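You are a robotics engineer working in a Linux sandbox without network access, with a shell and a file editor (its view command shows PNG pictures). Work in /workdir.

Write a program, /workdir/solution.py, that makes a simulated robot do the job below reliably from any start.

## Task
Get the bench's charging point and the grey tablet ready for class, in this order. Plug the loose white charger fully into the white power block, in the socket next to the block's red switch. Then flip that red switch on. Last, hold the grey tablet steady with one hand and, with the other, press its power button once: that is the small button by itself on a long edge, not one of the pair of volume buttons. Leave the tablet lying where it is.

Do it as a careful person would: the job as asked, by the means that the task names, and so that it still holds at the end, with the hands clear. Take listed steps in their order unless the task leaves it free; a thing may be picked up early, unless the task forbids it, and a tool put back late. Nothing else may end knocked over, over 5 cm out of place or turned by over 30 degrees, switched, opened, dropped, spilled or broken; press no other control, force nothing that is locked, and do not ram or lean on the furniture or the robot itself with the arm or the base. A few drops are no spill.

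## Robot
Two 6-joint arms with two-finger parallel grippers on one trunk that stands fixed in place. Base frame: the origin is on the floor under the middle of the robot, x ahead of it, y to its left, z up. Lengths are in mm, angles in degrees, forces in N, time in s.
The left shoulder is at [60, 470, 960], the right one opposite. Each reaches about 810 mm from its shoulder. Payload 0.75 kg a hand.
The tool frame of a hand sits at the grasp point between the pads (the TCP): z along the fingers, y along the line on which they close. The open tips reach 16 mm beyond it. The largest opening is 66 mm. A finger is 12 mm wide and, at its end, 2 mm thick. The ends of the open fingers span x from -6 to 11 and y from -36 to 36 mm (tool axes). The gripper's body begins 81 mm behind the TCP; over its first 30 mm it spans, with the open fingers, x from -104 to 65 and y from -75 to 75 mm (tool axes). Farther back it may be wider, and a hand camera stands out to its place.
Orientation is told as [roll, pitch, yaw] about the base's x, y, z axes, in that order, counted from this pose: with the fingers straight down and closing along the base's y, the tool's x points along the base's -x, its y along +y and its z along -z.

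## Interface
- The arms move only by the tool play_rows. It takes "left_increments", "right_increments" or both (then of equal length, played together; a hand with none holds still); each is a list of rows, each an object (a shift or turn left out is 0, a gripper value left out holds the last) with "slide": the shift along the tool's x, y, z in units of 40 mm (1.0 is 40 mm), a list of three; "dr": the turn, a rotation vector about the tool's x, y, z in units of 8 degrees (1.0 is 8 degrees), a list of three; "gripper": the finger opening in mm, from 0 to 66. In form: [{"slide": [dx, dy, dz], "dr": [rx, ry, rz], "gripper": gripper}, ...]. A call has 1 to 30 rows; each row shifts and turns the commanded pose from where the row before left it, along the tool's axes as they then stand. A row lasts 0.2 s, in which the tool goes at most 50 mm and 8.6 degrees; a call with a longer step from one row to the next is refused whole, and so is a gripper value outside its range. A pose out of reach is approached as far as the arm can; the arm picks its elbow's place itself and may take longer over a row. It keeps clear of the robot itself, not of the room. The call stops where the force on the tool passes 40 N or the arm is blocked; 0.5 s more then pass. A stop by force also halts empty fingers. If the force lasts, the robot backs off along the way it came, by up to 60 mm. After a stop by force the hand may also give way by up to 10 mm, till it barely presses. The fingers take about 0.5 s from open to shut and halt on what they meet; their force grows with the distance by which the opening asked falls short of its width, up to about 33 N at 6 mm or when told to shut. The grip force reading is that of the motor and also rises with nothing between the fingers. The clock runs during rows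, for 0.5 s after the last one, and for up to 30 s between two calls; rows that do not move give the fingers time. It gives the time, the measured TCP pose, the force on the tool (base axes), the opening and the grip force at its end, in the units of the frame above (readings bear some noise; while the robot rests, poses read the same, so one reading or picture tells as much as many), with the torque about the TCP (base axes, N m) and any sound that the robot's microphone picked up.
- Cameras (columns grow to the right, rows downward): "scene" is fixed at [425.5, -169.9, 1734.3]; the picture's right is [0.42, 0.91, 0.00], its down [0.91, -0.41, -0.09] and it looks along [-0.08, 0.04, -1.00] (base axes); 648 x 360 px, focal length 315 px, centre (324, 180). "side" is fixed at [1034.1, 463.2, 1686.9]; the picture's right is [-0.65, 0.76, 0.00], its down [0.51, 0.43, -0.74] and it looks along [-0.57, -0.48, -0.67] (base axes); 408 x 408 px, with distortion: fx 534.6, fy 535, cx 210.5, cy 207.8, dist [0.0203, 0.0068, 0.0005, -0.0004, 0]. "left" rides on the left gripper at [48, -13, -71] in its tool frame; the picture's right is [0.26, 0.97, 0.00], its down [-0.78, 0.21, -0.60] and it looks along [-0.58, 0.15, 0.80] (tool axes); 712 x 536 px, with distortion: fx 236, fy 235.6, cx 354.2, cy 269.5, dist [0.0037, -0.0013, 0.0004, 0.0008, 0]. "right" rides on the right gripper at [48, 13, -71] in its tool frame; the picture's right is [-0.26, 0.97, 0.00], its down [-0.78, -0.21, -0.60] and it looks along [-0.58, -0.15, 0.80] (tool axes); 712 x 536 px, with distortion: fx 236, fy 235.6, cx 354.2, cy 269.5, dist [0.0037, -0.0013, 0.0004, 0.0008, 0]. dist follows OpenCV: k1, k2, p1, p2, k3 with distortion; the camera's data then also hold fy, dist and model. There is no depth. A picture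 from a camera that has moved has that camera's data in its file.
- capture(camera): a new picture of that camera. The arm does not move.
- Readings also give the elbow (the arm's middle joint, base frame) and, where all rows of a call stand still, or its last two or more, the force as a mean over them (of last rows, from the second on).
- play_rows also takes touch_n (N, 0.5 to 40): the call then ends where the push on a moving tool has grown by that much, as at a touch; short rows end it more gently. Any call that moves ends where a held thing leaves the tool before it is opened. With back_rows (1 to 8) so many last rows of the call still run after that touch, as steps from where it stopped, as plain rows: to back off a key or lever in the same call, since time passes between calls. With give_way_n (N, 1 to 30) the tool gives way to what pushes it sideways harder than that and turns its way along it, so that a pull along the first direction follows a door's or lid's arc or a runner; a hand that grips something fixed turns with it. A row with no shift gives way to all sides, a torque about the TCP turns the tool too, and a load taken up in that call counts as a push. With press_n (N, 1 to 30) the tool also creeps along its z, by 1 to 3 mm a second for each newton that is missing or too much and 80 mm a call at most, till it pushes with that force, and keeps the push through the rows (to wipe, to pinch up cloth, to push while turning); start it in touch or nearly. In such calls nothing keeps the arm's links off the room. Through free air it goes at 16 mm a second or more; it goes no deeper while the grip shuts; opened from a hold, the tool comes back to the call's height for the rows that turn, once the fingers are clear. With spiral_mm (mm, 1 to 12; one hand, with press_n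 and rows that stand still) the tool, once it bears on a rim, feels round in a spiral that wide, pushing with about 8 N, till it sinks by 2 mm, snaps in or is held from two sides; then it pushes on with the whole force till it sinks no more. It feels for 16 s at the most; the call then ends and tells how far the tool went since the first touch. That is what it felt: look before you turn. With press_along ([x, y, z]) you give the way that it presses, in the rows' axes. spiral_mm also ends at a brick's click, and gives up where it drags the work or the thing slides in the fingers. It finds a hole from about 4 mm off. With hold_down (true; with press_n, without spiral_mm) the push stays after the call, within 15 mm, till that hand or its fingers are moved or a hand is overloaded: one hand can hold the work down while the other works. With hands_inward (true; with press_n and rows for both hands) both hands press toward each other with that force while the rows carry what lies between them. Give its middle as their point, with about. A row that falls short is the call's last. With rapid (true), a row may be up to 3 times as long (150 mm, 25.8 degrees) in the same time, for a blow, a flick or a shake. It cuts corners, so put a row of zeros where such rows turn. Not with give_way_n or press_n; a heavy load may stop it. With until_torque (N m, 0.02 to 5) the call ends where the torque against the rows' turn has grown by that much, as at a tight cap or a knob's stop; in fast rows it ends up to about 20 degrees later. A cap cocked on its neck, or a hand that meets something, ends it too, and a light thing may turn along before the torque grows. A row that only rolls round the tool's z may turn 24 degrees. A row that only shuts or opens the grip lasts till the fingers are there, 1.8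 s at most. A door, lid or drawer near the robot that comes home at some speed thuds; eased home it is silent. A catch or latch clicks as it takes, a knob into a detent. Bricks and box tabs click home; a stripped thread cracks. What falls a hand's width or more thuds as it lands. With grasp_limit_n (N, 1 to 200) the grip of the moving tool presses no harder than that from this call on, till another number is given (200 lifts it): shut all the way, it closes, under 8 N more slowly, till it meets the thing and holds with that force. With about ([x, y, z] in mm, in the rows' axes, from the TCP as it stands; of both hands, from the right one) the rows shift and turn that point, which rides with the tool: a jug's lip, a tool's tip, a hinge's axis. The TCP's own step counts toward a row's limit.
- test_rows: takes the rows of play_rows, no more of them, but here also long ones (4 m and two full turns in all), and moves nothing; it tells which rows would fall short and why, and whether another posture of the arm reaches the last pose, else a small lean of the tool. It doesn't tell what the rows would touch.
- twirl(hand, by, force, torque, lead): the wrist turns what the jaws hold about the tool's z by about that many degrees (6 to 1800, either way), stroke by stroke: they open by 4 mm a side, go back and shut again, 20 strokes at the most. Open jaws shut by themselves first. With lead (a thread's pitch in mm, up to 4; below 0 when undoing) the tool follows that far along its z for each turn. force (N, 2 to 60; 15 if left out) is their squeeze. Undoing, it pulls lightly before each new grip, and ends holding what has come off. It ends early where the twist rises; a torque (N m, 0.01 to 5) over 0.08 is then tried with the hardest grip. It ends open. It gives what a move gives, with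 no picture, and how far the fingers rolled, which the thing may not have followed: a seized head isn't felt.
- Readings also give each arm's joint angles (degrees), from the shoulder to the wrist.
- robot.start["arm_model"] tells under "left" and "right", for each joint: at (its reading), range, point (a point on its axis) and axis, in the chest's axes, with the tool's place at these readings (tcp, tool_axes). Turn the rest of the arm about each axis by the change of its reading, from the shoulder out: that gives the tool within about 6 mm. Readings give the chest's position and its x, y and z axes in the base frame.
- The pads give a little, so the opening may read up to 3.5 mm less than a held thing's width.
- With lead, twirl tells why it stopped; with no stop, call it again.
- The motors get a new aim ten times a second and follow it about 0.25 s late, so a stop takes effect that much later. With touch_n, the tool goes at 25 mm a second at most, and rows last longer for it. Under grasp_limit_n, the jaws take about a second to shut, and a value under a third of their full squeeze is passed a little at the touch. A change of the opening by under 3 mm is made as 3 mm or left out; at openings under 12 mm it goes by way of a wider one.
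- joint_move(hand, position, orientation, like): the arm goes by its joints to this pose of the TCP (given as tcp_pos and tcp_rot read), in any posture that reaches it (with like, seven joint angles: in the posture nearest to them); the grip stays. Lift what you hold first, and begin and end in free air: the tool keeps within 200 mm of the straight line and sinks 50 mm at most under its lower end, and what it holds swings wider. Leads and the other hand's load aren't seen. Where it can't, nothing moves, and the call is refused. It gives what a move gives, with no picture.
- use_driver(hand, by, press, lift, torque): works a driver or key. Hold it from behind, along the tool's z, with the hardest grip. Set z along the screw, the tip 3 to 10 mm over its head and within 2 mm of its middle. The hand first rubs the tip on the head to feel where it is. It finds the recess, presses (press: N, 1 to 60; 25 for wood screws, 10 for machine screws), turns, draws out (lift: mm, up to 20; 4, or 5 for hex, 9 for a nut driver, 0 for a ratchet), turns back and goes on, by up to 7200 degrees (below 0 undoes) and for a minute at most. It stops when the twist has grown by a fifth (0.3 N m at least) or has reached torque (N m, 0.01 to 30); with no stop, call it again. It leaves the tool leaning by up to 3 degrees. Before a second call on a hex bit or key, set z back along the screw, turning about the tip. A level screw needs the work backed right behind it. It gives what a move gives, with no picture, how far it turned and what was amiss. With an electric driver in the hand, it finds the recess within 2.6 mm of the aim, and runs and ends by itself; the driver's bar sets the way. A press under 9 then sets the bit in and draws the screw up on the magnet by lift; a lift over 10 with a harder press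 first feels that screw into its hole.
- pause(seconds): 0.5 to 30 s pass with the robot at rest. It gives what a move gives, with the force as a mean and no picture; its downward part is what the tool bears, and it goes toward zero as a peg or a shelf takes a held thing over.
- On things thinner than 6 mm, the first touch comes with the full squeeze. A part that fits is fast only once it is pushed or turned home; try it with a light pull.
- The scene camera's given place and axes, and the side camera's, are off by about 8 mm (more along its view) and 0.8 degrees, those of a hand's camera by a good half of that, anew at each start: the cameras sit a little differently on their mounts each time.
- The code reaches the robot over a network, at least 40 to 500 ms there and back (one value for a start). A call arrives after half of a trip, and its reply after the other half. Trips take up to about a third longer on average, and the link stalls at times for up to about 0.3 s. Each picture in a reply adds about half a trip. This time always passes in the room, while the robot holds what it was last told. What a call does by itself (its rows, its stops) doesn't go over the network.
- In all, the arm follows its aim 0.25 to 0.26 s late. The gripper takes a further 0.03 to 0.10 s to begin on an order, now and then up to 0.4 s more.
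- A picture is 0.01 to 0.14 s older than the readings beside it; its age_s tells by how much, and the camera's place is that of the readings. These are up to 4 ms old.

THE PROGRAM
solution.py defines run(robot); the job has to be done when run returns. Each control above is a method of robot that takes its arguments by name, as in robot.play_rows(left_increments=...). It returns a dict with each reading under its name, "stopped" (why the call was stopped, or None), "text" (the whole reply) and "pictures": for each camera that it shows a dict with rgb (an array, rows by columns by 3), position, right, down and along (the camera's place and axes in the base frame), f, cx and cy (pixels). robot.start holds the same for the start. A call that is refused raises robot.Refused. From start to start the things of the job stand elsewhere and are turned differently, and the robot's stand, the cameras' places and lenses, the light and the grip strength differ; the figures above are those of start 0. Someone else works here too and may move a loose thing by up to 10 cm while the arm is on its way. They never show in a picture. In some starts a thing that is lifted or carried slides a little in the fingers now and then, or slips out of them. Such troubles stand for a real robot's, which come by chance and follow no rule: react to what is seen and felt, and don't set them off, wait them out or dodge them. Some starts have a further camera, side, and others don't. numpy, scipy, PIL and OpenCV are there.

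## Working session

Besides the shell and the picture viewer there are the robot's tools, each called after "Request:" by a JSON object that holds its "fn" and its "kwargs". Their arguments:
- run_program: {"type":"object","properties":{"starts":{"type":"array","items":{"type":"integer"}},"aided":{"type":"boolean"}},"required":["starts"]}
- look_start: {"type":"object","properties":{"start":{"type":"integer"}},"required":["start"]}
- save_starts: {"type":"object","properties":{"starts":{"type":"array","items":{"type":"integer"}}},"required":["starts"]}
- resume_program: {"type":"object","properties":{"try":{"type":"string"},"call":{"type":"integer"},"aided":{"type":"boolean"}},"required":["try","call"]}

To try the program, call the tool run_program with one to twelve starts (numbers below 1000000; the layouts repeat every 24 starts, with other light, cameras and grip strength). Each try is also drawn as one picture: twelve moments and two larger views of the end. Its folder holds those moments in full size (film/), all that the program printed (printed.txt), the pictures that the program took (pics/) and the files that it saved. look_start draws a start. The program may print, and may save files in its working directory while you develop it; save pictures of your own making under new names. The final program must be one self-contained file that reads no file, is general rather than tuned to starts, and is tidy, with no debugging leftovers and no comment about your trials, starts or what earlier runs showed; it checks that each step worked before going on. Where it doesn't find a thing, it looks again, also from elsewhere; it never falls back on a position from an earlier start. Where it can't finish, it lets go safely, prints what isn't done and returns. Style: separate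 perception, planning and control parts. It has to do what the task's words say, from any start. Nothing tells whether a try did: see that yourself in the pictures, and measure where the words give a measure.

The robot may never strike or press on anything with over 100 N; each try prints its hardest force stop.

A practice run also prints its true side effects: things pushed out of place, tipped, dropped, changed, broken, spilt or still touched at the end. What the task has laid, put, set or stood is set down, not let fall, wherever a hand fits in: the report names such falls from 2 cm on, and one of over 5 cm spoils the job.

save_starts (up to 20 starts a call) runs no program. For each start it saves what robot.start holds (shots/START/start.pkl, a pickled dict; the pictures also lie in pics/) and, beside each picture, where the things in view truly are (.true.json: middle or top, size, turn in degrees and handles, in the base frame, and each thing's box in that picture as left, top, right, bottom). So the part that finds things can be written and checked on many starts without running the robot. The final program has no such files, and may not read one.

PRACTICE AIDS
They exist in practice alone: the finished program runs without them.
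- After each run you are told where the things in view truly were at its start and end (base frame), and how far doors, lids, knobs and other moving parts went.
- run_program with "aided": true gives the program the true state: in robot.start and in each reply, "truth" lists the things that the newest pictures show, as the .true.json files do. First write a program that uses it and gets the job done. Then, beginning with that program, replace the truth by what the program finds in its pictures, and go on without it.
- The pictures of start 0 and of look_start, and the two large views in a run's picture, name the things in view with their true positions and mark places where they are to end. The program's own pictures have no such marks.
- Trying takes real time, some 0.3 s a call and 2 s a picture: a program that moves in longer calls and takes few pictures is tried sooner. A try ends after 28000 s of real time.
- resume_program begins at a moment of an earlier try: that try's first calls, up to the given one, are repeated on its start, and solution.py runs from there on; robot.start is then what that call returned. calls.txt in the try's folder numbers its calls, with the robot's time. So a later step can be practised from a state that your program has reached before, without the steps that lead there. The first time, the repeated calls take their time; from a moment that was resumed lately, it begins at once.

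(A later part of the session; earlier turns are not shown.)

```bash
cd /workdir; cat src/c_models.py src/d_find.py
```

```text
# ======================================================================================
# Perception: the shapes of the things
# ======================================================================================

# Power block: the origin is on the face of the socket next to the switch, x leads away from the switch.
BLOCK_HEIGHT = 51.0
SOCKET_PITCH, PLATE_HALF, RING_RADIUS, HOLE_RADIUS, PIN_OFFSET = 90.0, 41.0, 25.0, 2.6, 9.5
ROCKER_PIVOT, ROCKER_HALF, ROCKER_TILT = np.array([-80.0, 5.0, -9.0]), np.array([15.0, 10.0, 7.0]), 12.0

# Charger: the origin is the middle of its body, the pins point along -z and the lead along -x.
CHARGER_HALF, CHARGER_ROUNDING, PIN_LENGTH, PIN_RADIUS = np.array([22.0, 15.0, 22.0]), 4.0, 19.0, 2.0
PIN_TIPS, LEAD_ROOT = np.array([0.0, 0.0, -CHARGER_HALF[2] - PIN_LENGTH]), np.array([-22.0, 0.0, 5.0])
SEATED_HEIGHT = 23.5

# Tablet: the origin is the middle of its screen, x runs along its long edges. It rests on a hump in
# the middle of its back, and so it rocks under a push elsewhere.
TABLET_HALF, TABLET_ROUNDING, TABLET_HEIGHT, RIM_DEPTH = np.array([106.5, 69.0]), 8.5, 10.0, 7.2
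SCREEN_HALF, BUTTON_HALF, BUTTON_DEPTH = np.array([97.0, 61.0]), np.array([7.0, 1.0, 1.2]), 3.0


def rectangle(centre, half, look, spacing, inset=0.0, weight=1.0):
    """The four level edges round a centre, each shortened at both ends by the inset."""
    ring = centre + np.array([[-1, -1, 0], [1, -1, 0], [1, 1, 0], [-1, 1, 0]]) * np.r_[half, 0]
    parts = []
    for start, end in zip(ring, np.roll(ring, -1, 0)):
        trim = inset * unit(end - start)
        parts.append(segment(start + trim, end - trim, look, int(norm(end - start) / spacing), weight))
    return parts


def rocker_model(tilt):
    centres = place(frame(ROCKER_PIVOT, turn(Y, tilt)), corners(ROCKER_HALF - 1))

    def model(eye):
        edges = outline(centres, 1.0, eye, REDDER, 30)
        return only(edges, edges.point[:, 2] > ROCKER_PIVOT[2])
    return model


def block_model(tilt=-ROCKER_TILT):
    parts, rocker = [], rocker_model(tilt)
    for centre in (np.zeros(3), SOCKET_PITCH * X):
        parts.append(circle(centre, RING_RADIUS, LINE, 40))
        parts += [circle(centre + side * PIN_OFFSET * Y, HOLE_RADIUS, DARKER, 10, 2.0) for side in (-1, 1)]
    return lambda eye: joined(parts + [rocker(eye)])


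def charger_model(eye):
    parts = [outline(corners(CHARGER_HALF - CHARGER_ROUNDING), CHARGER_ROUNDING, eye, ANY, 120)]
    body = solid(corners(CHARGER_HALF - 0.5))
    for side in (-1, 1):
        centres = np.array([PIN_TIPS + PIN_RADIUS * Z, -CHARGER_HALF * Z]) + side * PIN_OFFSET * X
        pin = outline(centres, PIN_RADIUS, eye, ANY, 36, 1.5)
        parts.append(only(pin, ~hidden(pin.point, eye, body)))
    return joined(parts)


def tablet_model(eye):
    arc = circle(np.zeros(3), TABLET_ROUNDING - 1.5, ANY, 12).point
    core = corners(np.r_[TABLET_HALF - TABLET_ROUNDING, RIM_DEPTH / 2 - 1.5]) - RIM_DEPTH / 2 * Z
    rim = (core[:, None] + arc)[(core[:, None, :2] * arc[:, :2]).min(-1) > -1e-6]
    return joined(rectangle(np.zeros(3), SCREEN_HALF, DARKER, 6.0, 3.0) + [outline(rim, 1.5, eye, COOLER, 90, 0.7)])


def button_model(along):
    centres = np.array([along, -TABLET_HALF[1] - 0.6, -BUTTON_DEPTH]) + corners(BUTTON_HALF - 0.3)
    return lambda eye: outline(centres, 0.3, eye, LIGHTER, 30, 2.0)


def together(*models):
    return lambda eye: joined([model(eye) for model in models])


# Finger: its outline from the tip back, in the tool's axes and for an opening of zero.
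FINGER_TIP = np.array([[8.4, 0.3, 16.8], [-1.8, 0.15, 16.8]])
FINGER_SLOPES = np.array([[0.21, 0.415, -1.0], [-0.333, 0.084, -1.0]])


def finger_model(opening):
    parts = []
    for side in (1, -1):
        tip = FINGER_TIP + opening / 2 * Y
        ends = np.array([tip[0] + 40 * FINGER_SLOPES[0], tip[0], tip[1], tip[1] + 40 * FINGER_SLOPES[1]])
        ends = (ends * [1, side, 1])[::side]
        parts += [segment(a, b, DARKER, count) for a, b, count in zip(ends, ends[1:], (16, 5, 16))]
    edges = joined(parts)
    return lambda eye: edges


def finger_solids(tool, opening):
    """Bodies slightly larger than the two fingers."""
    points = [(x, y, 18.0) for x in (-3.5, 10.0) for y in (-0.5, 2.0)]
    points += [(x, y, -50.0) for x in (-26.0, 25.0) for y in (4.0, 32.0)]
    return [solid(place(tool, (np.array(points) + opening / 2 * Y) * [1, side, 1])) for side in (1, -1)]


def charger_solid(charger):
    return solid(place(charger, corners(CHARGER_HALF + 1.5)))


# ======================================================================================
# Perception: spotting the things in a wide view
# ======================================================================================

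BENCH = 705.0
BENCH_AREA = np.array([[140.0, -560.0], [860.0, 760.0]])
MAP_CELL = 2.5


class Map:
    """A view drawn onto a level plane: lightness, warmth and redness against those of the bench's wood."""

    def __init__(self, view, height):
        self.height = height
        x, y = (np.arange(low, high, MAP_CELL) for low, high in BENCH_AREA.T)
        points = np.dstack([*np.meshgrid(x, y), np.full((len(y), len(x)), height)])
        self.known = view.sees(points) & (unit(view.eye - points)[..., 2] > 0.45)
        colours = view.sample(view.project(points), 0.5)
        seen = colours[self.known] if self.known.any() else colours[0]
        low, high = np.percentile(seen[:, 1], [60, 90])
        self.light, self.warm, self.red = (colours - np.median(seen[(seen[:, 1] >= low) & (seen[:, 1] <= high)], 0)
                                           ).transpose(2, 0, 1)

    def turned(self, layer, yaw):
        """Running sums of the layer and of its known cells on a grid turned by the yaw, and the map onto it."""
        size = int(np.hypot(*layer.shape))
        warp = cv2.getRotationMatrix2D((layer.shape[1] / 2, layer.shape[0] / 2), yaw, 1.0)
        warp[:, 2] += size / 2 - np.array(layer.shape[::-1]) / 2
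        known = self.known.astype(np.float32)
        sums = cv2.integral(cv2.warpAffine(np.dstack([layer * known, known]), warp, (size, size)), sdepth=cv2.CV_32F)
        return sums, warp

    def spots(self, layer, inside, beside, yaws, floor, mask=None):
        """Level poses, best first, at which all inside boxes exceed all boxes beside them in a layer."""
        found = []
        rows, columns = np.nonzero(self.known if mask is None else mask & self.known)
        cells = np.c_[columns, rows, np.ones(len(rows))]
        for yaw in yaws if len(cells) else ():
            sums, warp = self.turned(layer, yaw)
            at = (cells @ warp.T).round().astype(int)

            def means(boxes):
                for box in boxes:
                    first, last = (np.clip(at + np.round(np.array(corner) / MAP_CELL).astype(int), 0, len(sums) - 1)
                                   for corner in (box[:2], box[2:]))
                    total = (sums[last[:, 1], last[:, 0]] + sums[first[:, 1], first[:, 0]]
                             - sums[last[:, 1], first[:, 0]] - sums[first[:, 1], last[:, 0]])
                    yield total[:, 0] / np.maximum(total[:, 1], 1), total[:, 1] / np.maximum((last - first).prod(1), 1)

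            within = [np.where(share > 0.4, mean, 0) for mean, share in means(inside)]
            around = [np.where(share > 0.3, mean, 0.3) for mean, share in means(beside)]
            score = (np.min(within, 0) + np.mean(within, 0) - np.max(around, 0) - np.mean(around, 0)) / 2
            found += [(score[i], yaw, *(BENCH_AREA[0] + MAP_CELL * cells[i, :2])) for i in np.argsort(-score)[:60]]
        poses = []
        for score, yaw, x, y in sorted(found, reverse=True):
            if score > floor and all(norm(pose[:2, 3] - [x, y]) > 60 for pose in poses):
                poses.append(frame([x, y, self.height], turn(Z, yaw)))
        return poses[:5]

    @property
    def bare(self):
        """How surely each cell shows no wood, from 0 to 1."""
        return np.clip(-self.warm / 0.3, 0, 1)

    @property
    def white(self):
        return self.bare * np.clip(0.7 + self.light / 0.3, 0, 1)


def margins(half_x, half_y, inner, outer):
    """The four boxes along the sides of a rectangle, between two distances from them."""
    return [(half_x + inner, -half_y, half_x + outer, half_y), (-half_x - outer, -half_y, -half_x - inner, half_y),
            (-half_x, half_y + inner, half_x, half_y + outer), (-half_x, -half_y - outer, half_x, -half_y - inner)]


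def spot_block(view):
    """Poses of a long white block with a small red switch at one end."""
    top = Map(view, BENCH + BLOCK_HEIGHT)
    _, _, stats, centres = cv2.connectedComponentsWithStats((top.red > 0.4).astype(np.uint8))
    switch = np.zeros_like(top.known)
    for area, (column, row) in zip(stats[:, cv2.CC_STAT_AREA] * MAP_CELL ** 2, centres):
        if 200 < area < 1500:
            switch[round(row), round(column)] = True
    inside = [(-20, -35, 20, -18), (-20, 16, 20, 28), (45, -45, 190, -5), (45, -5, 190, 35)]
    beside = [(-20, -78, 190, -58), (-20, 48, 190, 68), (-100, -35, -60, 25)]
    found = top.spots(top.white, inside, beside, range(0, 360, 3), 0.15, switch)
    return [pose @ frame(-ROCKER_PIVOT * [1, 1, 0]) for pose in found]


def spot_tablet(view):
    """Poses of a tablet that is neither of the wood's colour nor blue."""
    top = Map(view, BENCH + TABLET_HEIGHT)
    grey = top.bare * np.clip(1 + (top.warm + 0.65) / 0.1, -1, 1)
    every_other = np.zeros_like(top.known)
    every_other[::2, ::2] = grey[::2, ::2] > 0.3
    return top.spots(grey, margins(*TABLET_HALF - 4, -14, 0), margins(*TABLET_HALF, 5, 18), range(0, 180, 5), 0.2,
                     every_other)


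def spot_charger(view):
    """Poses of a white lump of the charger's size."""
    top = Map(view, BENCH + 55)
    core = cv2.blur(top.white, (7, 7)) > 0.35
    inside = [(-18, -11, 0, 0), (0, -11, 18, 0), (-18, 0, 0, 11), (0, 0, 18, 11)]
    return top.spots(top.white, inside, margins(22, 15, 8, 18), range(0, 180, 15), 0.2, core)


# ======================================================================================
# Perception: measuring the things from near by
# ======================================================================================

def measure_block(view, rough):
    fit = fit_model(view, block_model(), rough, [10, 10, 8, 4, 4, 4])
    return fit if fit.support > 0.65 and fit.seen > 90 else None


def measure_tablet(view, rough):
    fit = fit_model(view, tablet_model, rough, [10, 10, 6, 3, 3, 4])
    return fit if fit.support > 0.6 and fit.seen > 110 else None


def measure_charger(view, rough):
    fits = [fit_model(view, charger_model, frame(np.r_[rough[:2, 3], BENCH - PIN_TIPS[2]], turn(Z, yaw)),
                      [8, 8, 4, 1.5, 1.5, 15]) for yaw in range(0, 180, 45)]
    best = max(fits, key=lambda fit: fit.support)
    if best.support < 0.7 or best.seen < 90:
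        return None
    ways = [best.pose, best.pose @ frame(rotation=turn(Z, 180))]
    return best._replace(pose=max(ways, key=lambda pose: lead_evidence(view, pose)))


def lead_evidence(view, charger):
    """How much paler than its sides the place is where the lead would leave the charger."""
    line = LEAD_ROOT - np.arange(4.0, 20.0)[:, None] * X
    line = line[~hidden(line, place(inv(charger), view.eye), solid(corners(CHARGER_HALF)))]
    if len(line) < 3:
        return 0.1
    middle, left, right = (view.sample(view.project(place(charger, line + side * Y))) @ [1, -1, 0]
                           for side in (0, 8, -8))
    return float(np.mean(middle - np.maximum(left, right)) + np.mean(middle - (left + right) / 2))


def find_power_button(view, tablet):
    """Where along the tablet's -y edge a pale button sits by itself, or None."""
    along = np.arange(-95.0, 95.0)
    points = place(tablet, [[(x, -TABLET_HALF[1] - 0.3, z) for x in along] for z in np.arange(-6.0, -0.9, 0.5)])
    seen = view.sees(points).all(0)
    light = view.sample(view.project(points), 0.5)[..., 0]
    pale = cv2.blur(light - median_filter(light, (1, 61), mode="mirror"), (3, 3)).max(0) * seen
    marks, count = label_runs(pale > max(0.08, 0.45 * np.percentile(pale, 95)))
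    runs = [along[marks == mark + 1] for mark in range(count)]
    buttons = np.array([run.mean() for run in runs if 7 <= len(run) <= 22])
    alone = [x for x in buttons if (np.abs(buttons - x) < 40).sum() == 1 and seen[np.abs(along - x) < 32].all()]
    return alone[0] if len(alone) == 1 and len(buttons) >= 3 else None


def screen_is_lit(view, tablet):
    x, y = np.meshgrid(*(np.linspace(-0.9, 0.9, 24) * half for half in SCREEN_HALF))
    points = place(tablet, np.dstack([x, y, 0 * x]))
    coloured = np.abs(view.sample(view.project(points))[..., 1]) > 0.5
    return coloured[view.sees(points)].sum() > max(0.3 * view.sees(points).sum(), 10)
```

```bash
cd /workdir; cat src/m_plan.py src/p_control.py
```

```text
# ======================================================================================
# Planning
# ======================================================================================

class Kinematics:
    """One arm's joints, from the model that the robot hands over at the start."""

    JOINTS = [0, 1, 3, 4, 5, 6]

    def __init__(self, start, hand):
        model = start["arm_model"][hand]
        chest = frame(start["chest position"], np.array(start["chest axes"]).T)
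        self.zero = np.array(model["at"])[self.JOINTS]
        self.limits = np.array(model["range"])[self.JOINTS]
        self.points = place(chest, np.array(model["point"])[self.JOINTS])
        axes = unit(np.array(model["axis"])[self.JOINTS] @ chest[:3, :3].T)
        self.axes, self.crosses = axes, np.cross(np.eye(3), axes[:, None])
        self.tool = chest @ frame(model["tcp"], Rotation.from_matrix(np.array(model["tool_axes"]).T).as_matrix())
        self.shoulder = self.points[1]

    def links(self, joints):
        """For each joint, how far all that follows it has moved from its place at the start."""
        moved, links = np.eye(4), []
        for angle, cross, point in zip(np.radians(joints - self.zero), self.crosses, self.points):
            rotation = np.eye(3) + np.sin(angle) * cross + (1 - np.cos(angle)) * cross @ cross
            moved = moved @ frame(point - rotation @ point, rotation)
            links.append(moved)
        return np.array(links)

    def forward(self, joints):
        return self.links(joints)[-1] @ self.tool

    def solve(self, pose, joints):
        """The joint angles near the given ones that reach the pose, or None."""
        joints, lever = np.array(joints, float), 200.0
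        for _ in range(40):
            links = self.links(joints)
            tool = links[-1] @ self.tool
            twist = Rotation.from_matrix(pose[:3, :3] @ tool[:3, :3].T).as_rotvec()
            error = np.r_[pose[:3, 3] - tool[:3, 3], lever * twist]
            if norm(error) < 0.02:
                return joints
            axes = np.einsum("nij,nj->ni", links[:, :3, :3], self.axes)
            points = np.einsum("nij,nj->ni", links[:, :3, :3], self.points) + links[:, :3, 3]
            slopes = np.hstack([np.cross(axes, tool[:3, 3] - points), lever * axes]).T
            change = np.degrees(np.linalg.solve(slopes.T @ slopes + 9 * np.eye(6), slopes.T @ error))
            joints += change * min(1.0, 15.0 / np.abs(change).max())
        return None

    def margin(self, joints):
        """Degrees left to the nearest joint limit, a straight elbow or a straight wrist."""
        if joints is None:
            return -1.0
        return min((joints - self.limits[:, 0]).min(), (self.limits[:, 1] - joints).min(),
                   joints[2] - 16.0, joints[4] - 8.0)

    def posture(self, pose):
        """The joint angles at a pose, with the elbow up and the forearm not rolled over."""
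        wrist = place(pose, [0, 0, -200.0]) - self.shoulder
        joints = np.array([heading(wrist) * np.sign(self.axes[0, 2]), 35.0, 75.0, 0.0, 70.0, 0.0])
        twist = inv(self.forward(joints)) @ pose
        joints[5] = heading(twist[:3, 0]) * np.sign(self.axes[5] @ self.tool[:3, 2])
        joints = self.solve(pose, joints)
        if joints is not None:
            joints[5] = (joints[5] + 180) % 360 - 180
        return joints


class JointOffsets:
    """How far the joints truly stand from their readings, learnt from things that are seen to stand level."""

    def __init__(self, kinematics):
        self.kinematics = kinematics
        self.values = np.zeros(6)
        self.doubt = np.diag(np.array([1.0, 0.5, 0.8, 3.0, 2.0, 2.5]) ** 2)

    def learn(self, readings, relative, spread, height):
        """Take in the pose of a level thing relative to the tool, with its spread and its known height."""
        def miss(values):
            pose = self.kinematics.forward(readings + values) @ relative
            return np.r_[np.degrees(pose[2, :2]), pose[2, 3] - height]

        error = miss(self.values)
        slopes = np.column_stack([(miss(self.values + 0.01 * axis) - error) / 0.01 for axis in np.eye(6)])
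        noise = np.diag((1.5 * spread[[4, 3, 2]]) ** 2 + np.array([0.5, 0.5, 5.0]) ** 2)
        gain = self.doubt @ slopes.T @ inv(slopes @ self.doubt @ slopes.T + noise)
        self.values = self.values - gain @ error
        self.doubt = self.doubt - gain @ slopes @ self.doubt


def hand_axes(yaw, lean=0.0):
    """Fingers down and leaning toward the yaw direction, with the camera behind and below them."""
    return turn(Z, yaw) @ turn(Y, -lean) @ FINGERS_DOWN


def route(kinematics, joints, target, stride):
    """Joint angles, one set a row, that take the tool along a straight line to the target, or None."""
    start = kinematics.forward(joints)
    distance, angle = gap(start, target)
    goal = kinematics.solve(target, joints) if angle < 20 and distance < 120 else kinematics.posture(target)
    if goal is None:
        return None
    count = int(max(distance / stride, angle / 6.0, np.abs(goal - joints).max() / 7.0)) + 1
    path = []
    for share in np.arange(1, count + 1) / count:
        blend = joints + share * (goal - joints)
        pose = kinematics.forward(blend)
        pose[:3, 3] = start[:3, 3] + share * (target[:3, 3] - start[:3, 3])
        solved = kinematics.solve(pose, blend)
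        path.append(solved if kinematics.margin(solved) > -4 and np.abs(solved - blend).max() < 45 else blend)
    return path


# The hand's bulk in the tool's axes, as points with the room that each needs round it.
HAND = np.array([(x, y, 16.0, 2.0) for x in (-6.0, 11.0) for y in (-36.0, 36.0)]
                + [(x, y, z, 6.0) for x in (-104.0, 0.0, 65.0) for y in (-75.0, 0.0, 75.0) for z in (-81.0, -111.0)]
                + [(48.0, y, -71.0, 24.0) for y in (-13.0, 13.0)]
                + [(0.0, 0.0, z, 50.0) for z in (-150.0, -200.0)])
# The same bulk as balls (middle and radius), for keeping the two hands apart.
HAND_BALLS = np.array([(-80.0, 0, -100, 32), (0, -50, -96, 34), (0, 0, -96, 34), (0, 50, -96, 34), (0, 0, -150, 45)])
PADS = np.array([3.3, 0.0, 10.0])
STAND_FRONT, STAND_TOP = 185.0, 835.0


def hand_clearance(tool, floor):
    """How far the hand stays above a level and from the robot's stand."""
    points = place(tool, HAND[:, :3])
    to_stand = np.maximum(points[:, 0] - STAND_FRONT, points[:, 2] - STAND_TOP)
    return (np.minimum(points[:, 2] - floor, to_stand) - HAND[:, 3]).min()


def hand_gap(tool, other):
    centres, radii = HAND_BALLS[:, :3], HAND_BALLS[:, 3]
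    return (norm(place(tool, centres)[:, None] - place(other, centres), axis=2) - radii - radii[:, None]).min()


def with_point_at(axes, point, where):
    """The tool pose with these axes that brings a point of the hand to a place."""
    return frame(where - axes @ point, axes)


def backed(tool, distance, rise=0.0):
    return shifted(tool @ frame([0, 0, -distance]), rise * Z)


def best_of(options):
    """The plan with the highest merit among (merit, plan) pairs, or None."""
    return max(options, key=lambda option: option[0], default=(0, None))[1]


def ease(kinematics, poses):
    """The smallest joint margin over some poses."""
    return min(kinematics.margin(kinematics.posture(pose)) for pose in poses)


def plan_view(kinematics, point, distance, yaw=None, lean=10.0):
    """A tool pose, as near to the wished yaw and lean as can be, whose camera sees a point from a distance."""
    outward = heading(point - kinematics.shoulder)
    options = []
    for swing, extra in product((0, -20, 20, -40, 40), (0, 10, 20, 30)):
        axes = hand_axes((outward if yaw is None else yaw) + swing, lean + extra)
        tool = with_point_at(axes, np.array([48.0, 0, -71]) + distance * unit([-0.16, 0, 1]), point)
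        margin = ease(kinematics, [tool])
        if margin > 0 and hand_clearance(tool, BENCH + 80) > 15:
            options.append((min(margin, 8) - 0.1 * (abs(swing) + extra), tool))
    return best_of(options)


Grasp = namedtuple("Grasp", "tool seat")


def plan_grasp(kinematics, charger, block):
    """How to take the charger (the tool's pose on it) and to seat it (its pose on the block), or None."""
    options = []
    for side, lean in product((180, 0), range(15, 50, 5)):
        tool = with_point_at(hand_axes(side, lean), PADS, -4 * Z)
        pick = charger @ tool
        clearance = min(hand_clearance(pose, BENCH) for pose in (pick, backed(pick, 65, 15)))
        reach = ease(kinematics, [pick, backed(pick, 65, 15), backed(pick, 0, 70)])
        for yaw in (-90, 90) if clearance > 8 and reach > 0 else ():
            seat = frame(SEATED_HEIGHT * Z, turn(Z, yaw))
            margin = min(reach, ease(kinematics, [block @ seat @ tool, shifted(block @ seat @ tool, 50 * Z)]))
            if margin > 0:
                merit = min(margin, 8) + 0.3 * min(clearance, 20) - 0.2 * abs(lean - 35) + 5 * (side == 180)
                options.append((merit, Grasp(tool, seat)))
    return best_of(options)


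def plan_poke(kinematics, point, tip, yaw, lean, swings=(0,), sways=(0, -8, 8, -16, 16), other_hand=None):
    """A tool pose that has a point of the fingertips at a place, with about this yaw and lean, or None."""
    options = []
    for extra, swing, sway in product((0, -4, 4, 8, 12), swings, sways):
        tool = with_point_at(turn(Z, yaw + swing) @ turn(X, sway) @ hand_axes(0, lean + extra), tip, point)
        room = 35.0 if other_hand is None else min(hand_gap(tool, other_hand), 35.0)
        margin = ease(kinematics, [tool, backed(tool, 0, 60)]) if room > 12 else -1.0
        if margin > 0:
            merit = min(margin, 12) + 0.3 * room - 0.4 * abs(extra) - 0.15 * abs(sway) - 0.1 * abs(swing)
            options.append((merit, tool))
    return best_of(options)


# ======================================================================================
# Control
# ======================================================================================

class Trouble(Exception):
    """A step could not be done."""


class Arm:
    """One arm with its gripper and camera."""

    # Friction lets each joint rest this far to either side of its command.
    PLAY = np.array([0.15, 1.2, 0.4, 0.3, 0.35, 0.3])
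    # The slack that is left when a stop has set the command to the measured pose.
    SLACK_AFTER_STOP = np.array([0.0, 0.9, 0.0, 0.0, 0.0, 0.0])
    OPEN = 66.0

    def __init__(self, robot, hand):
        self.robot, self.hand = robot, hand
        self.kinematics = Kinematics(robot.start, hand)
        self.offsets = JointOffsets(self.kinematics)
        self.slack, self.heard = np.zeros(6), []
        self.read(robot.start)
        self.stated_mount = self.mount = inv(self.pose) @ View(robot.start["pictures"][hand]).pose
        self.mount_support = 0.55

    def read(self, reply):
        self.reply = reply
        rotation = Rotation.from_euler("xyz", reply[self.hand + "_tcp_rot"], degrees=True).as_matrix()
        rough = np.array(reply[self.hand + "_joint angles"])[Kinematics.JOINTS]
        exact = self.kinematics.solve(frame(reply[self.hand + "_tcp_pos"], rotation @ FINGERS_DOWN), rough)
        self.joints = rough if exact is None else exact
        self.force = np.array(reply[self.hand + "_ft_force"])
        self.opening = reply[self.hand + "_width"]
        self.listen(reply)

    def listen(self, reply):
        self.heard += [sound.strip() for sound in (reply.get("heard") or "").split(",") if sound]

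    @property
    def pose(self):
        """Where the tool truly is, as far as is known."""
        return self.kinematics.forward(self.joints + self.offsets.values)

    def play(self, rows, **options):
        """Play any number of rows; gives the reason of a stop, or None."""
        for first in range(0, len(rows), 30):
            self.read(self.robot.play_rows(**{self.hand + "_increments": rows[first:first + 30]}, **options))
            if self.reply["stopped"]:
                self.slack = self.SLACK_AFTER_STOP
                break
        return self.reply["stopped"]

    @staticmethod
    def rows_through(poses):
        rows = []
        for start, end in zip(poses, poses[1:]):
            step = step_between(start, end)
            count = int(max(norm(step[:3]) / 45.0, norm(step[3:]) / 8.0)) + 1
            for done in range(count):
                slide = turn(step[3:], -done / count) @ step[:3]
                rows.append({"slide": (slide / count / 40).tolist(), "dr": (step[3:] / count / 8).tolist()})
        return rows

    def follow(self, path, **options):
        """Play a path of joint readings, with the commands leading each joint by its friction."""
        slack = self.slack
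        aims = [self.joints + slack]
        for before, after in zip([self.joints] + path, path):
            needed = np.clip(slack + 8 * (after - before), -self.PLAY, self.PLAY)
            if len(path) > 1 and np.abs(needed - slack).max() > 0.8:
                aims.append(before + needed)
            slack = needed
            aims.append(after + slack)
        limits = self.kinematics.limits
        aims = np.clip(aims, limits[:, 0] + 1, limits[:, 1] - 1)
        stopped = self.play(self.rows_through([self.kinematics.forward(aim) for aim in aims]), **options)
        if not stopped:
            self.slack = np.clip(aims[-1] - self.joints, -self.PLAY, self.PLAY)
        return stopped

    def path_through(self, targets, stride):
        path = [self.joints + self.offsets.values]
        for target in targets:
            stretch = route(self.kinematics, path[-1], target, stride)
            if stretch is None:
                raise Trouble(f"the {self.hand} hand cannot reach {target[:3, 3].round()}")
            path += stretch
        return [joints - self.offsets.values for joints in path[1:]]

    def move(self, *targets, stride=35.0, within=None):
        """Go through some poses; with a tolerance, correct until the readings are that near to the last.

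        Gives false where the arm was stopped on its way.
        """
        for _ in range(4):
            if self.follow(self.path_through(targets, stride)):
                return False
            targets = targets[-1:]
            distance, angle = gap(self.pose, targets[0])
            if within is None or (distance < within and angle < max(within, 0.8)):
                break
        return True

    def reach(self, target, **options):
        """Go to a pose through free air, where friction in a stretched arm may still trip a stop."""
        if not any(self.move(target, **options) for _ in range(3)):
            raise Trouble(f"the {self.hand} arm is blocked")

    def rise(self, height):
        """Go straight up until the tool is at least this high, drawing in where the reach is short."""
        inward = unit((self.kinematics.shoulder - self.pose[:3, 3]) * [1, 1, 0])
        lift = height - self.pose[2, 3]
        for draw in (0, 15, 30, 60) if lift > 3 else ():
            target = shifted(self.pose, lift * Z + draw * inward)
            if draw == 60 or ease(self.kinematics, [target]) > 0:
                return self.reach(target, stride=25.0)

    def travel(self, target, height=BENCH + 130, within=None):
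        """Go to a pose, passing over the things on the bench."""
        self.rise(height)
        above = shifted(target, max(height - target[2, 3], 0) * Z)
        if above[2, 3] > target[2, 3] + 3:
            self.reach(above)
        self.reach(target, within=within)

    def press(self, direction, force, seconds, **options):
        """Creep along a direction until the tool pushes with a force."""
        aim = self.path_through([shifted(self.pose, 5 * direction)], 35.0)[-1]
        slack = np.clip(8 * (aim - self.joints), -self.PLAY, self.PLAY)
        along = (self.pose[:3, :3].T @ direction).tolist()
        stopped = self.play([{}] * round(seconds * 5), press_n=force, press_along=along, **options)
        if not stopped:
            self.slack = slack
        return stopped

    def bear_down(self, force, seconds, **options):
        """Push straight down on what the tool touches.

        It is mostly the shoulder that gives, so the command has to swing about it, or the tool would skid outward.
        """
        lever = self.pose[:3, 3] - self.kinematics.shoulder
        return self.press(unit(np.cross(np.cross(Z, lever), lever)), force, seconds, **options)

    def tap(self, start, shift, stride):
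        """Push in from a pose and come straight back; gives the sounds heard."""
        self.heard = []
        deepest = shifted(start, shift)
        if self.follow(self.path_through([deepest, deepest, start], stride)):
            self.move(start, stride=stride)
        return self.heard

    def grip(self, opening):
        if abs(opening - self.opening) > 1:
            self.play([{"gripper": float(opening)}, {}])

    def look(self, calibrate=False):
        """A picture from the hand; with calibrate, the open fingers in it tell where the camera really sits."""
        reply = self.robot.capture(camera=self.hand)
        self.listen(reply)
        view = View(reply["pictures"][self.hand], self.stated_mount)
        if calibrate and self.opening > self.OPEN - 1 and self.mount_support < 0.9:
            fit = fit_model(view, finger_model(self.opening), np.eye(4), [4, 4, 5, 0.4, 0.4, 0.4])
            if fit.support > self.mount_support:
                self.mount, self.mount_support = inv(fit.pose) @ self.stated_mount, fit.support
        view.pose, view.blockers = self.pose @ self.mount, finger_solids(self.pose, self.opening)
        return view

    def learn(self, fit, height):
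        """Better the joint offsets from a thing just seen standing level; gives its corrected pose."""
        relative = inv(self.pose) @ fit.pose
        self.offsets.learn(self.joints, relative, fit.spread, height)
        return self.pose @ relative

    def park(self):
        """Go to the arm's own side, out of the fixed cameras' sight of the bench."""
        self.travel(frame([330, 0.85 * self.kinematics.shoulder[1], BENCH + 270], hand_axes(0)))
```

```bash
cd /workdir; cat src/r_job.py; cat dev/e5.py dev/rec.py
```

```text
# ======================================================================================
# The job
# ======================================================================================

Kind = namedtuple("Kind", "name spot measure distance lean")
BLOCK = Kind("power block", spot_block, measure_block, 190.0, 15.0)
CHARGER = Kind("charger", spot_charger, measure_charger, 190.0, 10.0)
TABLET = Kind("grey tablet", spot_tablet, measure_tablet, 230.0, 20.0)

TIP_MIDDLE = FINGER_TIP.mean(0) * [1, 0, 1]
TIP_LOWER, TIP_UPPER = FINGER_TIP * [1, 0, 1]


class Job:
    def __init__(self, robot):
        self.robot = robot
        self.right, self.left = Arm(robot, "right"), Arm(robot, "left")
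        self.block = self.charger = self.tablet = self.hold = None

    # ---- Finding things ----

    def sightings(self, kind, arm):
        """Rough poses of a thing: from the fixed cameras, then from the hand at several places."""
        arm.park()
        cameras = [camera for camera in ("scene", "side") if camera in self.robot.start["pictures"]]
        views = [View(self.robot.capture(camera=camera)["pictures"][camera]) for camera in cameras]
        for rank in zip_longest(*(kind.spot(view) for view in views)):
            yield from (pose for pose in rank if pose is not None)
        side = np.sign(arm.kinematics.shoulder[1])
        for x, y in ((360, 120), (560, 260), (340, -60), (520, 60), (360, 320)):
            lookout = plan_view(arm.kinematics, np.array([x, side * y, BENCH]), 340.0)
            if lookout is not None:
                arm.travel(lookout)
                yield from kind.spot(arm.look())

    def inspect(self, kind, arm, rough, yaw=None):
        """Measure a thing from above, at or near a rough pose; gives the fit and its view, or None."""
        for _ in range(3):
            middle = rough[:3, 3]
            tool = plan_view(arm.kinematics, middle, kind.distance, yaw, kind.lean)
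            if tool is None:
                return None
            arm.grip(arm.OPEN)
            arm.travel(tool)
            view = arm.look(calibrate=True)
            near = [pose for pose in kind.spot(view) if norm(pose[:2, 3] - middle[:2]) < 150]
            near = [pose for pose in near if self.may_be(kind, pose)]
            fit = next(filter(None, (kind.measure(view, pose) for pose in near[:2] + [rough])), None)
            rough = fit.pose if fit else near[0] if near else rough
            if norm(rough[:2, 3] - middle[:2]) < (45 if fit else 20):
                return fit and (fit, view)
        return None

    def may_be(self, kind, pose):
        """Parts of the block are as white as the charger."""
        if kind is not CHARGER:
            return True
        x, y, _ = place(inv(self.block), pose[:3, 3])
        return not (-135 < x < 150 and abs(y) < 55)

    def find(self, kind, arm, last=None):
        """Find a thing, first where it was last seen, and measure it from near by."""
        tried = []
        for rough in chain([] if last is None else [last], self.sightings(kind, arm)):
            if self.may_be(kind, rough) and sum(norm(rough[:2, 3] - spot) < 40 for spot in tried) < 2:
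                tried.append(rough[:2, 3])
                found = self.inspect(kind, arm, rough)
                if found:
                    return found[0]
        raise Trouble(f"the {kind.name} was not found")

    # ---- Plugging in ----

    def plug_in(self):
        arm = self.right
        self.left.park()
        self.block = levelled(arm.learn(self.find(BLOCK, arm), BENCH + BLOCK_HEIGHT))
        for _ in range(6):
            grasp = self.pick_charger(arm)
            if grasp and self.insert_charger(arm, grasp):
                return
        raise Trouble("the charger would not go in")

    def pick_charger(self, arm):
        """Take the charger; gives the grasp, or None where it was not where it had been seen."""
        fit = self.find(CHARGER, arm, self.charger)
        self.charger = levelled(arm.learn(fit, BENCH - PIN_TIPS[2]))
        grasp = plan_grasp(arm.kinematics, self.charger, self.block)
        note('grasp',grasp and (heading(-grasp.tool[:3,0]),np.degrees(np.arccos(-grasp.tool[2,2]))),self.charger[:3,3],heading(self.charger[:3,0]),fit.support,arm.offsets.values) #D
        if grasp is None:
            raise Trouble("the charger is out of reach")
        arm.travel(backed(self.charger @ grasp.tool, 65, 15), BENCH + 165)
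        for distance, doubt in ((25, [7, 7, 5, 1.5, 1.5, 4]), (0, [3, 3, 3, 1, 1, 2]), (0, [2, 2, 2, 1, 1, 1.5]),
                                (0, [2, 2, 2, 1, 1, 1.5]), (0, [2, 2, 2, 1, 1, 1.5])):
            fit = fit_model(arm.look(), charger_model, self.charger, doubt)
            note('  approach',round(fit.support,2),fit.seen,step_between(self.charger,fit.pose),step_between(fit.pose @ grasp.tool, arm.pose)) #D
            if fit.support < (0.6 if distance else 0.45):
                arm.move(backed(arm.pose, 40, 20), stride=15.0)
                return None
            self.charger = levelled(arm.learn(fit, BENCH - PIN_TIPS[2]) if distance else fit.pose)
            miss = step_between(self.charger @ grasp.tool, arm.pose)
            if abs(miss[1]) < 1.2 and norm(miss[:3]) < 3.5:
                break
            arm.move(backed(self.charger @ grasp.tool, distance), stride=12.0, within=4.0 if distance else 1.5)
        self.hold = inv(arm.pose) @ self.charger
        arm.grip(0)
        say(arm,'shut') #D
        if self.track_charger(arm, arm.look(), settling=True):
            return grasp
        arm.grip(arm.OPEN)
        arm.move(backed(arm.pose, 40, 20), stride=15.0)
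        return None

    def track_charger(self, arm, view, settling=False):
        """Measure how the charger lies between the fingers; false where it is not there."""
        if arm.opening < 20:
            return False
        prior = arm.pose @ self.hold
        steady = fit_model(view, charger_model, prior, [1.5] * 6 if settling else [1, 0.5, 1, 0.5, 1, 0.5])
        slid = fit_model(view, charger_model, shifted(prior, -6 * Z), [8, 0.7, 11, 0.7, 10, 0.7])
        fit = slid if slid.support > steady.support + 0.08 else steady
        note('  hold',round(steady.support,2),round(slid.support,2),step_between(prior,fit.pose)) #D
        if fit.support > 0.4:
            self.hold = inv(arm.pose) @ fit.pose
        return True

    def over_socket(self, grasp, height):
        """The tool's pose that has the pins' tips this high above the holes."""
        return self.block @ frame((height - PIN_TIPS[2]) * Z, grasp.seat[:3, :3]) @ inv(self.hold)

    def sight_socket(self, arm, grasp, doubt):
        """Measure the held charger and the block in one picture; gives the pins' tips and the twist."""
        view = arm.look()
        if not self.track_charger(arm, view):
            raise Trouble("the charger slipped out")
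        charger = arm.pose @ self.hold
        view.blockers.append(charger_solid(charger))
        fit = fit_model(view, block_model(), self.block, doubt)
        if fit.support > 0.55:
            self.block = fit.pose
        note('  socket',round(fit.support,2),fit.seen,place(inv(self.block) @ charger, PIN_TIPS),step_between(self.block @ grasp.seat, charger)[3:]) #D
        return place(inv(self.block) @ charger, PIN_TIPS), gap(self.block @ grasp.seat, charger)[1]

    def insert_charger(self, arm, grasp):
        """Carry the held charger to the socket and push it home; false where it has to be taken anew."""
        arm.move(shifted(arm.pose, 25 * Z), stride=12.0)
        if not self.track_charger(arm, arm.look(), settling=True):
            return False
        above = self.over_socket(grasp, 38)
        arm.rise(above[2, 3])
        arm.reach(above, stride=25.0, within=8.0)
        say(arm,'over') #D
        self.sight_socket(arm, grasp, [8, 8, 8, 2, 2, 3])
        arm.heard = []
        for _ in range(4):
            arm.move(self.over_socket(grasp, 14), stride=8.0, within=3.0)
            for _ in range(6):
                tips, twist = self.sight_socket(arm, grasp, [2.5, 2.5, 2.5, 1, 1, 1])
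                if norm(tips[:2]) < 1.0 and tips[2] < 8 and twist < 1.8:
                    break
                arm.move(self.over_socket(grasp, 5), stride=8.0, within=1.2)
            arm.follow(arm.path_through([self.over_socket(grasp, -4)], 3.0))
            say(arm,'down') #D
            arm.press(-self.block[:3, 2], 24.0, 2.0, spiral_mm=4.0)
            say(arm,'press') #D
            tips, twist = self.sight_socket(arm, grasp, [2.5, 2.5, 2.5, 1, 1, 1])
            note(self.robot.truth.get('charger')) #D
            if "snap" in arm.heard or (tips[2] < -5 and norm(tips[:2]) < 4):
                break
        else:
            raise Trouble("the pins did not find the holes")
        arm.grip(arm.OPEN)
        arm.move(backed(arm.pose, 45, 10), stride=12.0)
        for pushes in range(4):
            proud = self.charger_stands_proud(arm, grasp.seat)
            if "snap" in arm.heard or (pushes >= 2 and proud < 1.0):
                return True
            viewpoint = arm.pose
            self.push_home(arm, proud)
            arm.grip(arm.OPEN)
            arm.travel(viewpoint, BENCH + 160)
        raise Trouble("the charger did not go fully in")

    def charger_stands_proud(self, arm, seat):
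        """How far the charger in the socket is from being fully in."""
        view = arm.look()
        charger = fit_model(view, charger_model, self.block @ shifted(seat, 2 * Z), [2, 2, 4, 1, 1, 1])
        view.blockers.append(charger_solid(charger.pose))
        block = fit_model(view, block_model(), self.block, [2.5, 2.5, 2.5, 1, 1, 1])
        if block.support > 0.55:
            self.block = block.pose
        note('  proud',round(charger.support,2),round(block.support,2),step_between(self.block@seat,charger.pose),self.robot.truth.get('charger')) #D
        return place(inv(self.block), charger.pose[:3, 3])[2] - SEATED_HEIGHT

    def push_home(self, arm, proud):
        """Push the charger down from its top with the shut fingertips."""
        top = place(self.block, (SEATED_HEIGHT + CHARGER_HALF[2] + max(proud, 0)) * Z)
        tool = plan_poke(arm.kinematics, top, TIP_LOWER, heading(top - arm.kinematics.shoulder), 25.0)
        arm.rise(BENCH + 160)
        arm.grip(0)
        arm.travel(shifted(tool, 12 * Z), BENCH + 160, within=2.0)
        arm.follow(arm.path_through([shifted(tool, -2 * Z)], 5.0))
        say(arm,'ontop') #D
        arm.bear_down(26.0, 3.0)
        say(arm,'pushed') #D
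        arm.rise(BENCH + 160)

    # ---- Switching on ----

    def switch_on(self):
        arm = self.right
        end = ROCKER_PIVOT + turn(Y, -ROCKER_TILT) @ (ROCKER_HALF * [1, 0, 1] - 5 * X)
        for _ in range(2):
            spot = place(self.block, end)
            tool = plan_poke(arm.kinematics, spot, TIP_LOWER, heading(spot - arm.kinematics.shoulder), 15.0)
            if tool is None:
                raise Trouble("the switch is out of reach")
            arm.rise(BENCH + 150)
            arm.grip(0)
            for height, doubt in ((45, 7), (18, 3)):
                arm.travel(with_point_at(tool[:3, :3], TIP_LOWER, place(self.block, end) + height * Z),
                           BENCH + (150 if height > 20 else 0), within=3.0)
                fit = fit_model(arm.look(), rocker_model(-ROCKER_TILT), self.block, [doubt] * 3 + [1, 1, 1.5])
                note('  rocker',round(fit.support,2),fit.seen,step_between(self.block,fit.pose)) #D
                if fit.support > 0.7:
                    self.block = fit.pose
            start = with_point_at(tool[:3, :3], TIP_LOWER, place(self.block, end) + 6 * Z)
            for depth in (10, 16, 24, 32):
                arm.move(start, stride=8.0, within=2.0)
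                heard = arm.tap(start, -(6 + depth) * Z, 6.0)
                say(arm,'tap%d'%depth) #D
                if heard:
                    break
            if self.switch_is_on(arm):
                return
        raise Trouble("the switch did not flip")

    def switch_is_on(self, arm):
        """Look at the rocker from the side."""
        arm.rise(BENCH + 150)
        arm.grip(arm.OPEN)
        tool = plan_view(arm.kinematics, place(self.block, -30 * X), 150.0, heading(self.block[:3, 1]), 30.0)
        arm.travel(tool, BENCH + 150)
        view = arm.look()
        view.blockers.append(charger_solid(self.block @ frame(SEATED_HEIGHT * Z, turn(Z, 90))))
        rough = max((fit_model(view, block_model(tilt), self.block, [6, 6, 6, 1.5, 1.5, 2])
                     for tilt in (-ROCKER_TILT, ROCKER_TILT)), key=lambda fit: fit.support)
        off, on = (fit_model(view, rocker_model(tilt), rough.pose, [1, 1, 1, 0.5, 0.5, 0.5]).support
                   for tilt in (-ROCKER_TILT, ROCKER_TILT))
        note('  switch',round(rough.support,2),off,on,self.robot.truth.get('power block switch',{}).get('now')) #D
        self.block = rough.pose
        return on > off

    # ---- Pressing the power button ----

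    def press_power(self):
        for _ in range(4):
            presser, holder, button = self.find_button()
            presser.park()
            if self.hold_tablet(holder, button) and self.press_button(presser, holder, button):
                return
            self.clear_hands()
        raise Trouble("the power button was not pressed")

    def find_button(self):
        """Find the tablet and its power button; gives the arm on the button's side, the other arm and its place."""
        for presser, holder in ((self.right, self.left), (self.left, self.right)) * 2:
            fit = self.find(TABLET, presser, self.tablet)
            self.tablet = levelled(presser.learn(fit, BENCH + TABLET_HEIGHT))
            if place(inv(self.tablet), presser.kinematics.shoulder)[1] > 0:
                self.tablet = self.tablet @ frame(rotation=turn(Z, 180))
            for distance, lean in ((170.0, 30.0), (210.0, 35.0)):
                edge = place(self.tablet, -TABLET_HALF[1] * Y)
                tool = plan_view(presser.kinematics, edge, distance, heading(self.tablet[:3, 1]), lean)
                if tool is not None:
                    presser.travel(tool)
                    view = presser.look()
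                    fit = measure_tablet(view, self.tablet)
                    button = fit and find_power_button(view, fit.pose)
                    note('  button',fit and (round(fit.support,2),fit.seen,step_between(self.tablet,fit.pose)),button) #D
                    if button is not None:
                        self.tablet = levelled(presser.learn(fit, BENCH + TABLET_HEIGHT))
                        return presser, holder, button
            presser.park()
        raise Trouble("the power button was not found")

    def hold_tablet(self, arm, button):
        """Hold the tablet down with a finger on each side of its hump; false where it was not as seen."""
        found = self.inspect(TABLET, arm, self.tablet, heading(-self.tablet[:3, 1]))
        if not found:
            return False
        tablet = levelled(arm.learn(found[0], BENCH + TABLET_HEIGHT))
        if tablet[:3, 0] @ self.tablet[:3, 0] < 0:
            tablet = tablet @ frame(rotation=turn(Z, 180))
        tool = plan_poke(arm.kinematics, place(tablet, [0.25 * button, 6.0, 0.0]), TIP_LOWER,
                         heading(-tablet[:3, 1]), 36.0, swings=range(-45, 46, 15), sways=(0,))
        if tool is None:
            raise Trouble("the tablet is out of reach")
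        tool = inv(tablet) @ tool
        arm.reach(shifted(tablet @ tool, 45 * Z), within=5.0)
        fit = fit_model(arm.look(), tablet_model, tablet, [4, 4, 4, 1, 1, 1.5])
        note('  holdfit',round(fit.support,2),fit.seen,step_between(tablet,fit.pose),arm.offsets.values,heading(-tool[:3,0]),np.degrees(np.arccos(-tool[2,2]))) #D
        if fit.support < 0.6:
            return False
        self.tablet = levelled(arm.learn(fit, BENCH + TABLET_HEIGHT))
        tool = self.tablet @ tool
        arm.move(shifted(tool, 12 * Z), stride=12.0, within=2.5)
        arm.follow(arm.path_through([shifted(tool, 2 * Z)], 4.0))
        say(arm,'touch'+str(arm.pose[:3,3]-tool[:3,3])) #D
        stopped = arm.bear_down(12.0, 3.0, hold_down=True)
        say(arm,'hold'+str(arm.pose[:3,3]-tool[:3,3])) #D
        return not stopped and abs(arm.pose[2, 3] - tool[2, 3]) < 6

    def press_button(self, arm, holder, button):
        """Press the button once; false where the tablet was not as seen or the button gave no answer."""
        face = np.array([button, -TABLET_HALF[1] - 1.5, -BUTTON_DEPTH - 1.0])
        tool = plan_poke(arm.kinematics, place(self.tablet, face), TIP_UPPER, heading(self.tablet[:3, 1]), 22.0,
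                         swings=range(-30, 31, 10), other_hand=holder.pose)
        if tool is None:
            raise Trouble("the power button is out of reach")
        note('  presser',heading(-tool[:3,0]),np.degrees(np.arccos(-tool[2,2])),hand_gap(tool,holder.pose)) #D
        tool = inv(self.tablet) @ tool

        def before(distance, height=0.0):
            return self.tablet @ shifted(tool, [0, -distance, height])

        arm.travel(before(45, 95))
        for distance, height, doubt in ((45, 95, [10, 10, 6, 2, 2, 4]), (18, 50, [3, 3, 3, 1, 1, 1.5]),
                                        (10, 18, [2, 2, 2, 0.5, 0.5, 0.7])):
            arm.move(before(distance, height), stride=20.0, within=1 + height / 10)
            view = arm.look()
            view.blockers += finger_solids(holder.pose, holder.opening)
            fit = fit_model(view, together(tablet_model, button_model(button)), self.tablet, doubt)
            shown = fit_model(view, button_model(button), fit.pose, [0.3, 0.3, 0.3, 0.1, 0.1, 0.1], scales=()).support
            note('  near',round(fit.support,2),fit.seen,round(shown,2),step_between(self.tablet,fit.pose),fit.spread,self.robot.truth.get('grey tablet power button',{}).get('centre')) #D
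            if fit.support < 0.5:
                return False
            self.tablet = fit.pose
        arm.grip(0)
        for depth in (2.5, 4.5, 6.5, 9.0):
            arm.move(before(7), stride=6.0, within=1.2)
            note('  start',place(inv(self.tablet)@arm.pose,TIP_UPPER),arm.force) #D
            heard = arm.tap(before(7), (7 + depth) * self.tablet[:3, 1], 4.0)
            say(arm,'tap%d'%depth) #D
            if "click" in heard:
                break
        arm.move(before(15, 5), before(30, 70), stride=15.0)
        arm.grip(arm.OPEN)
        lit = screen_is_lit(arm.look(), self.tablet)
        note('lit',lit) #D
        return lit or "click" in heard

    def clear_hands(self):
        for arm in (self.left, self.right):
            arm.rise(BENCH + 100)
        for arm in (self.left, self.right):
            arm.park()


def run(robot):
    job = Job(robot)
    job.plug_in()
    job.switch_on()
    job.press_power()
    job.clear_hands()

_run=run
def run(robot):
    robot=Rec(robot)
    try: _run(robot)
    finally: dump()
_look=Arm.look
def _l(self,*a,**k):
    v=_look(self,*a,**k); tag('look',hand=self.hand,pose=v.pose,tool=self.pose,opening=self.opening); return v
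Arm.look=_l
_fit=fit_model
def fit_model(view,model,prior,sigma,*a,**k):
    f=_fit(view,model,prior,sigma,*a,**k); tag('fit',model=model.__qualname__.split('.')[0],prior=prior,sigma=sigma,fit=tuple(f),view=view.pose); return f

import pickle as _pk, time as _tm
np.set_printoptions(precision=2,suppress=True,linewidth=200)
LOG=[]; _NOTES=[]
def note(*a):
    _NOTES.append(' '.join(str(x) for x in a)); open('notes.txt','a').write(_NOTES[-1]+'\n')
class Rec:
    def __init__(s,r): s._r=r; s.truth={}; s.n=0; s.start=r.start; s.Refused=r.Refused; LOG.append(('start',r.start))
    def __getattr__(s,n):
        def f(**k):
            o=getattr(s._r,n)(**k); o['args']=k; LOG.append((n,o)); s.n=len(LOG)-1
            if o.get('truth'): s.truth={**getattr(s,'truth',{}),**{t['name']:t for t in o['truth'][::-1]}}
            return o
        return f
def dump():
    for n,o in LOG:
        for p in o.get('pictures',{}).values():
            if not isinstance(p['rgb'],bytes): p['rgb']=cv2.imencode('.webp',np.ascontiguousarray(p['rgb'][...,::-1]),[cv2.IMWRITE_WEBP_QUALITY,101])[1].tobytes()
    _pk.dump(LOG,open('log.pkl','wb'))
def tag(name,**k): LOG.append(('tag',dict(name=name,**k)))
def say(arm,t=''):
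    o=arm.reply; extra=[l for l in o['text'].split('\n') if not l.startswith(('left','right','chest','clock'))]
    note(len([1 for n,_ in LOG if n not in('tag','start')]),t,'t',o['clock'],arm.pose[:3,3],'q',arm.joints.round(1),'F',arm.force,'w',arm.opening,o[arm.hand+'_gripper_force'],extra or '')

_follow=Arm.follow
def _f(self,path,**k):
    q0,s0=self.joints.copy(),self.slack.copy(); r=_follow(self,path,**k); tag('follow',hand=self.hand,q0=q0,s0=s0,goal=path[-1],q=self.joints.copy(),slack=self.slack.copy(),n=len(path),k=k); return r
Arm.follow=_f
```

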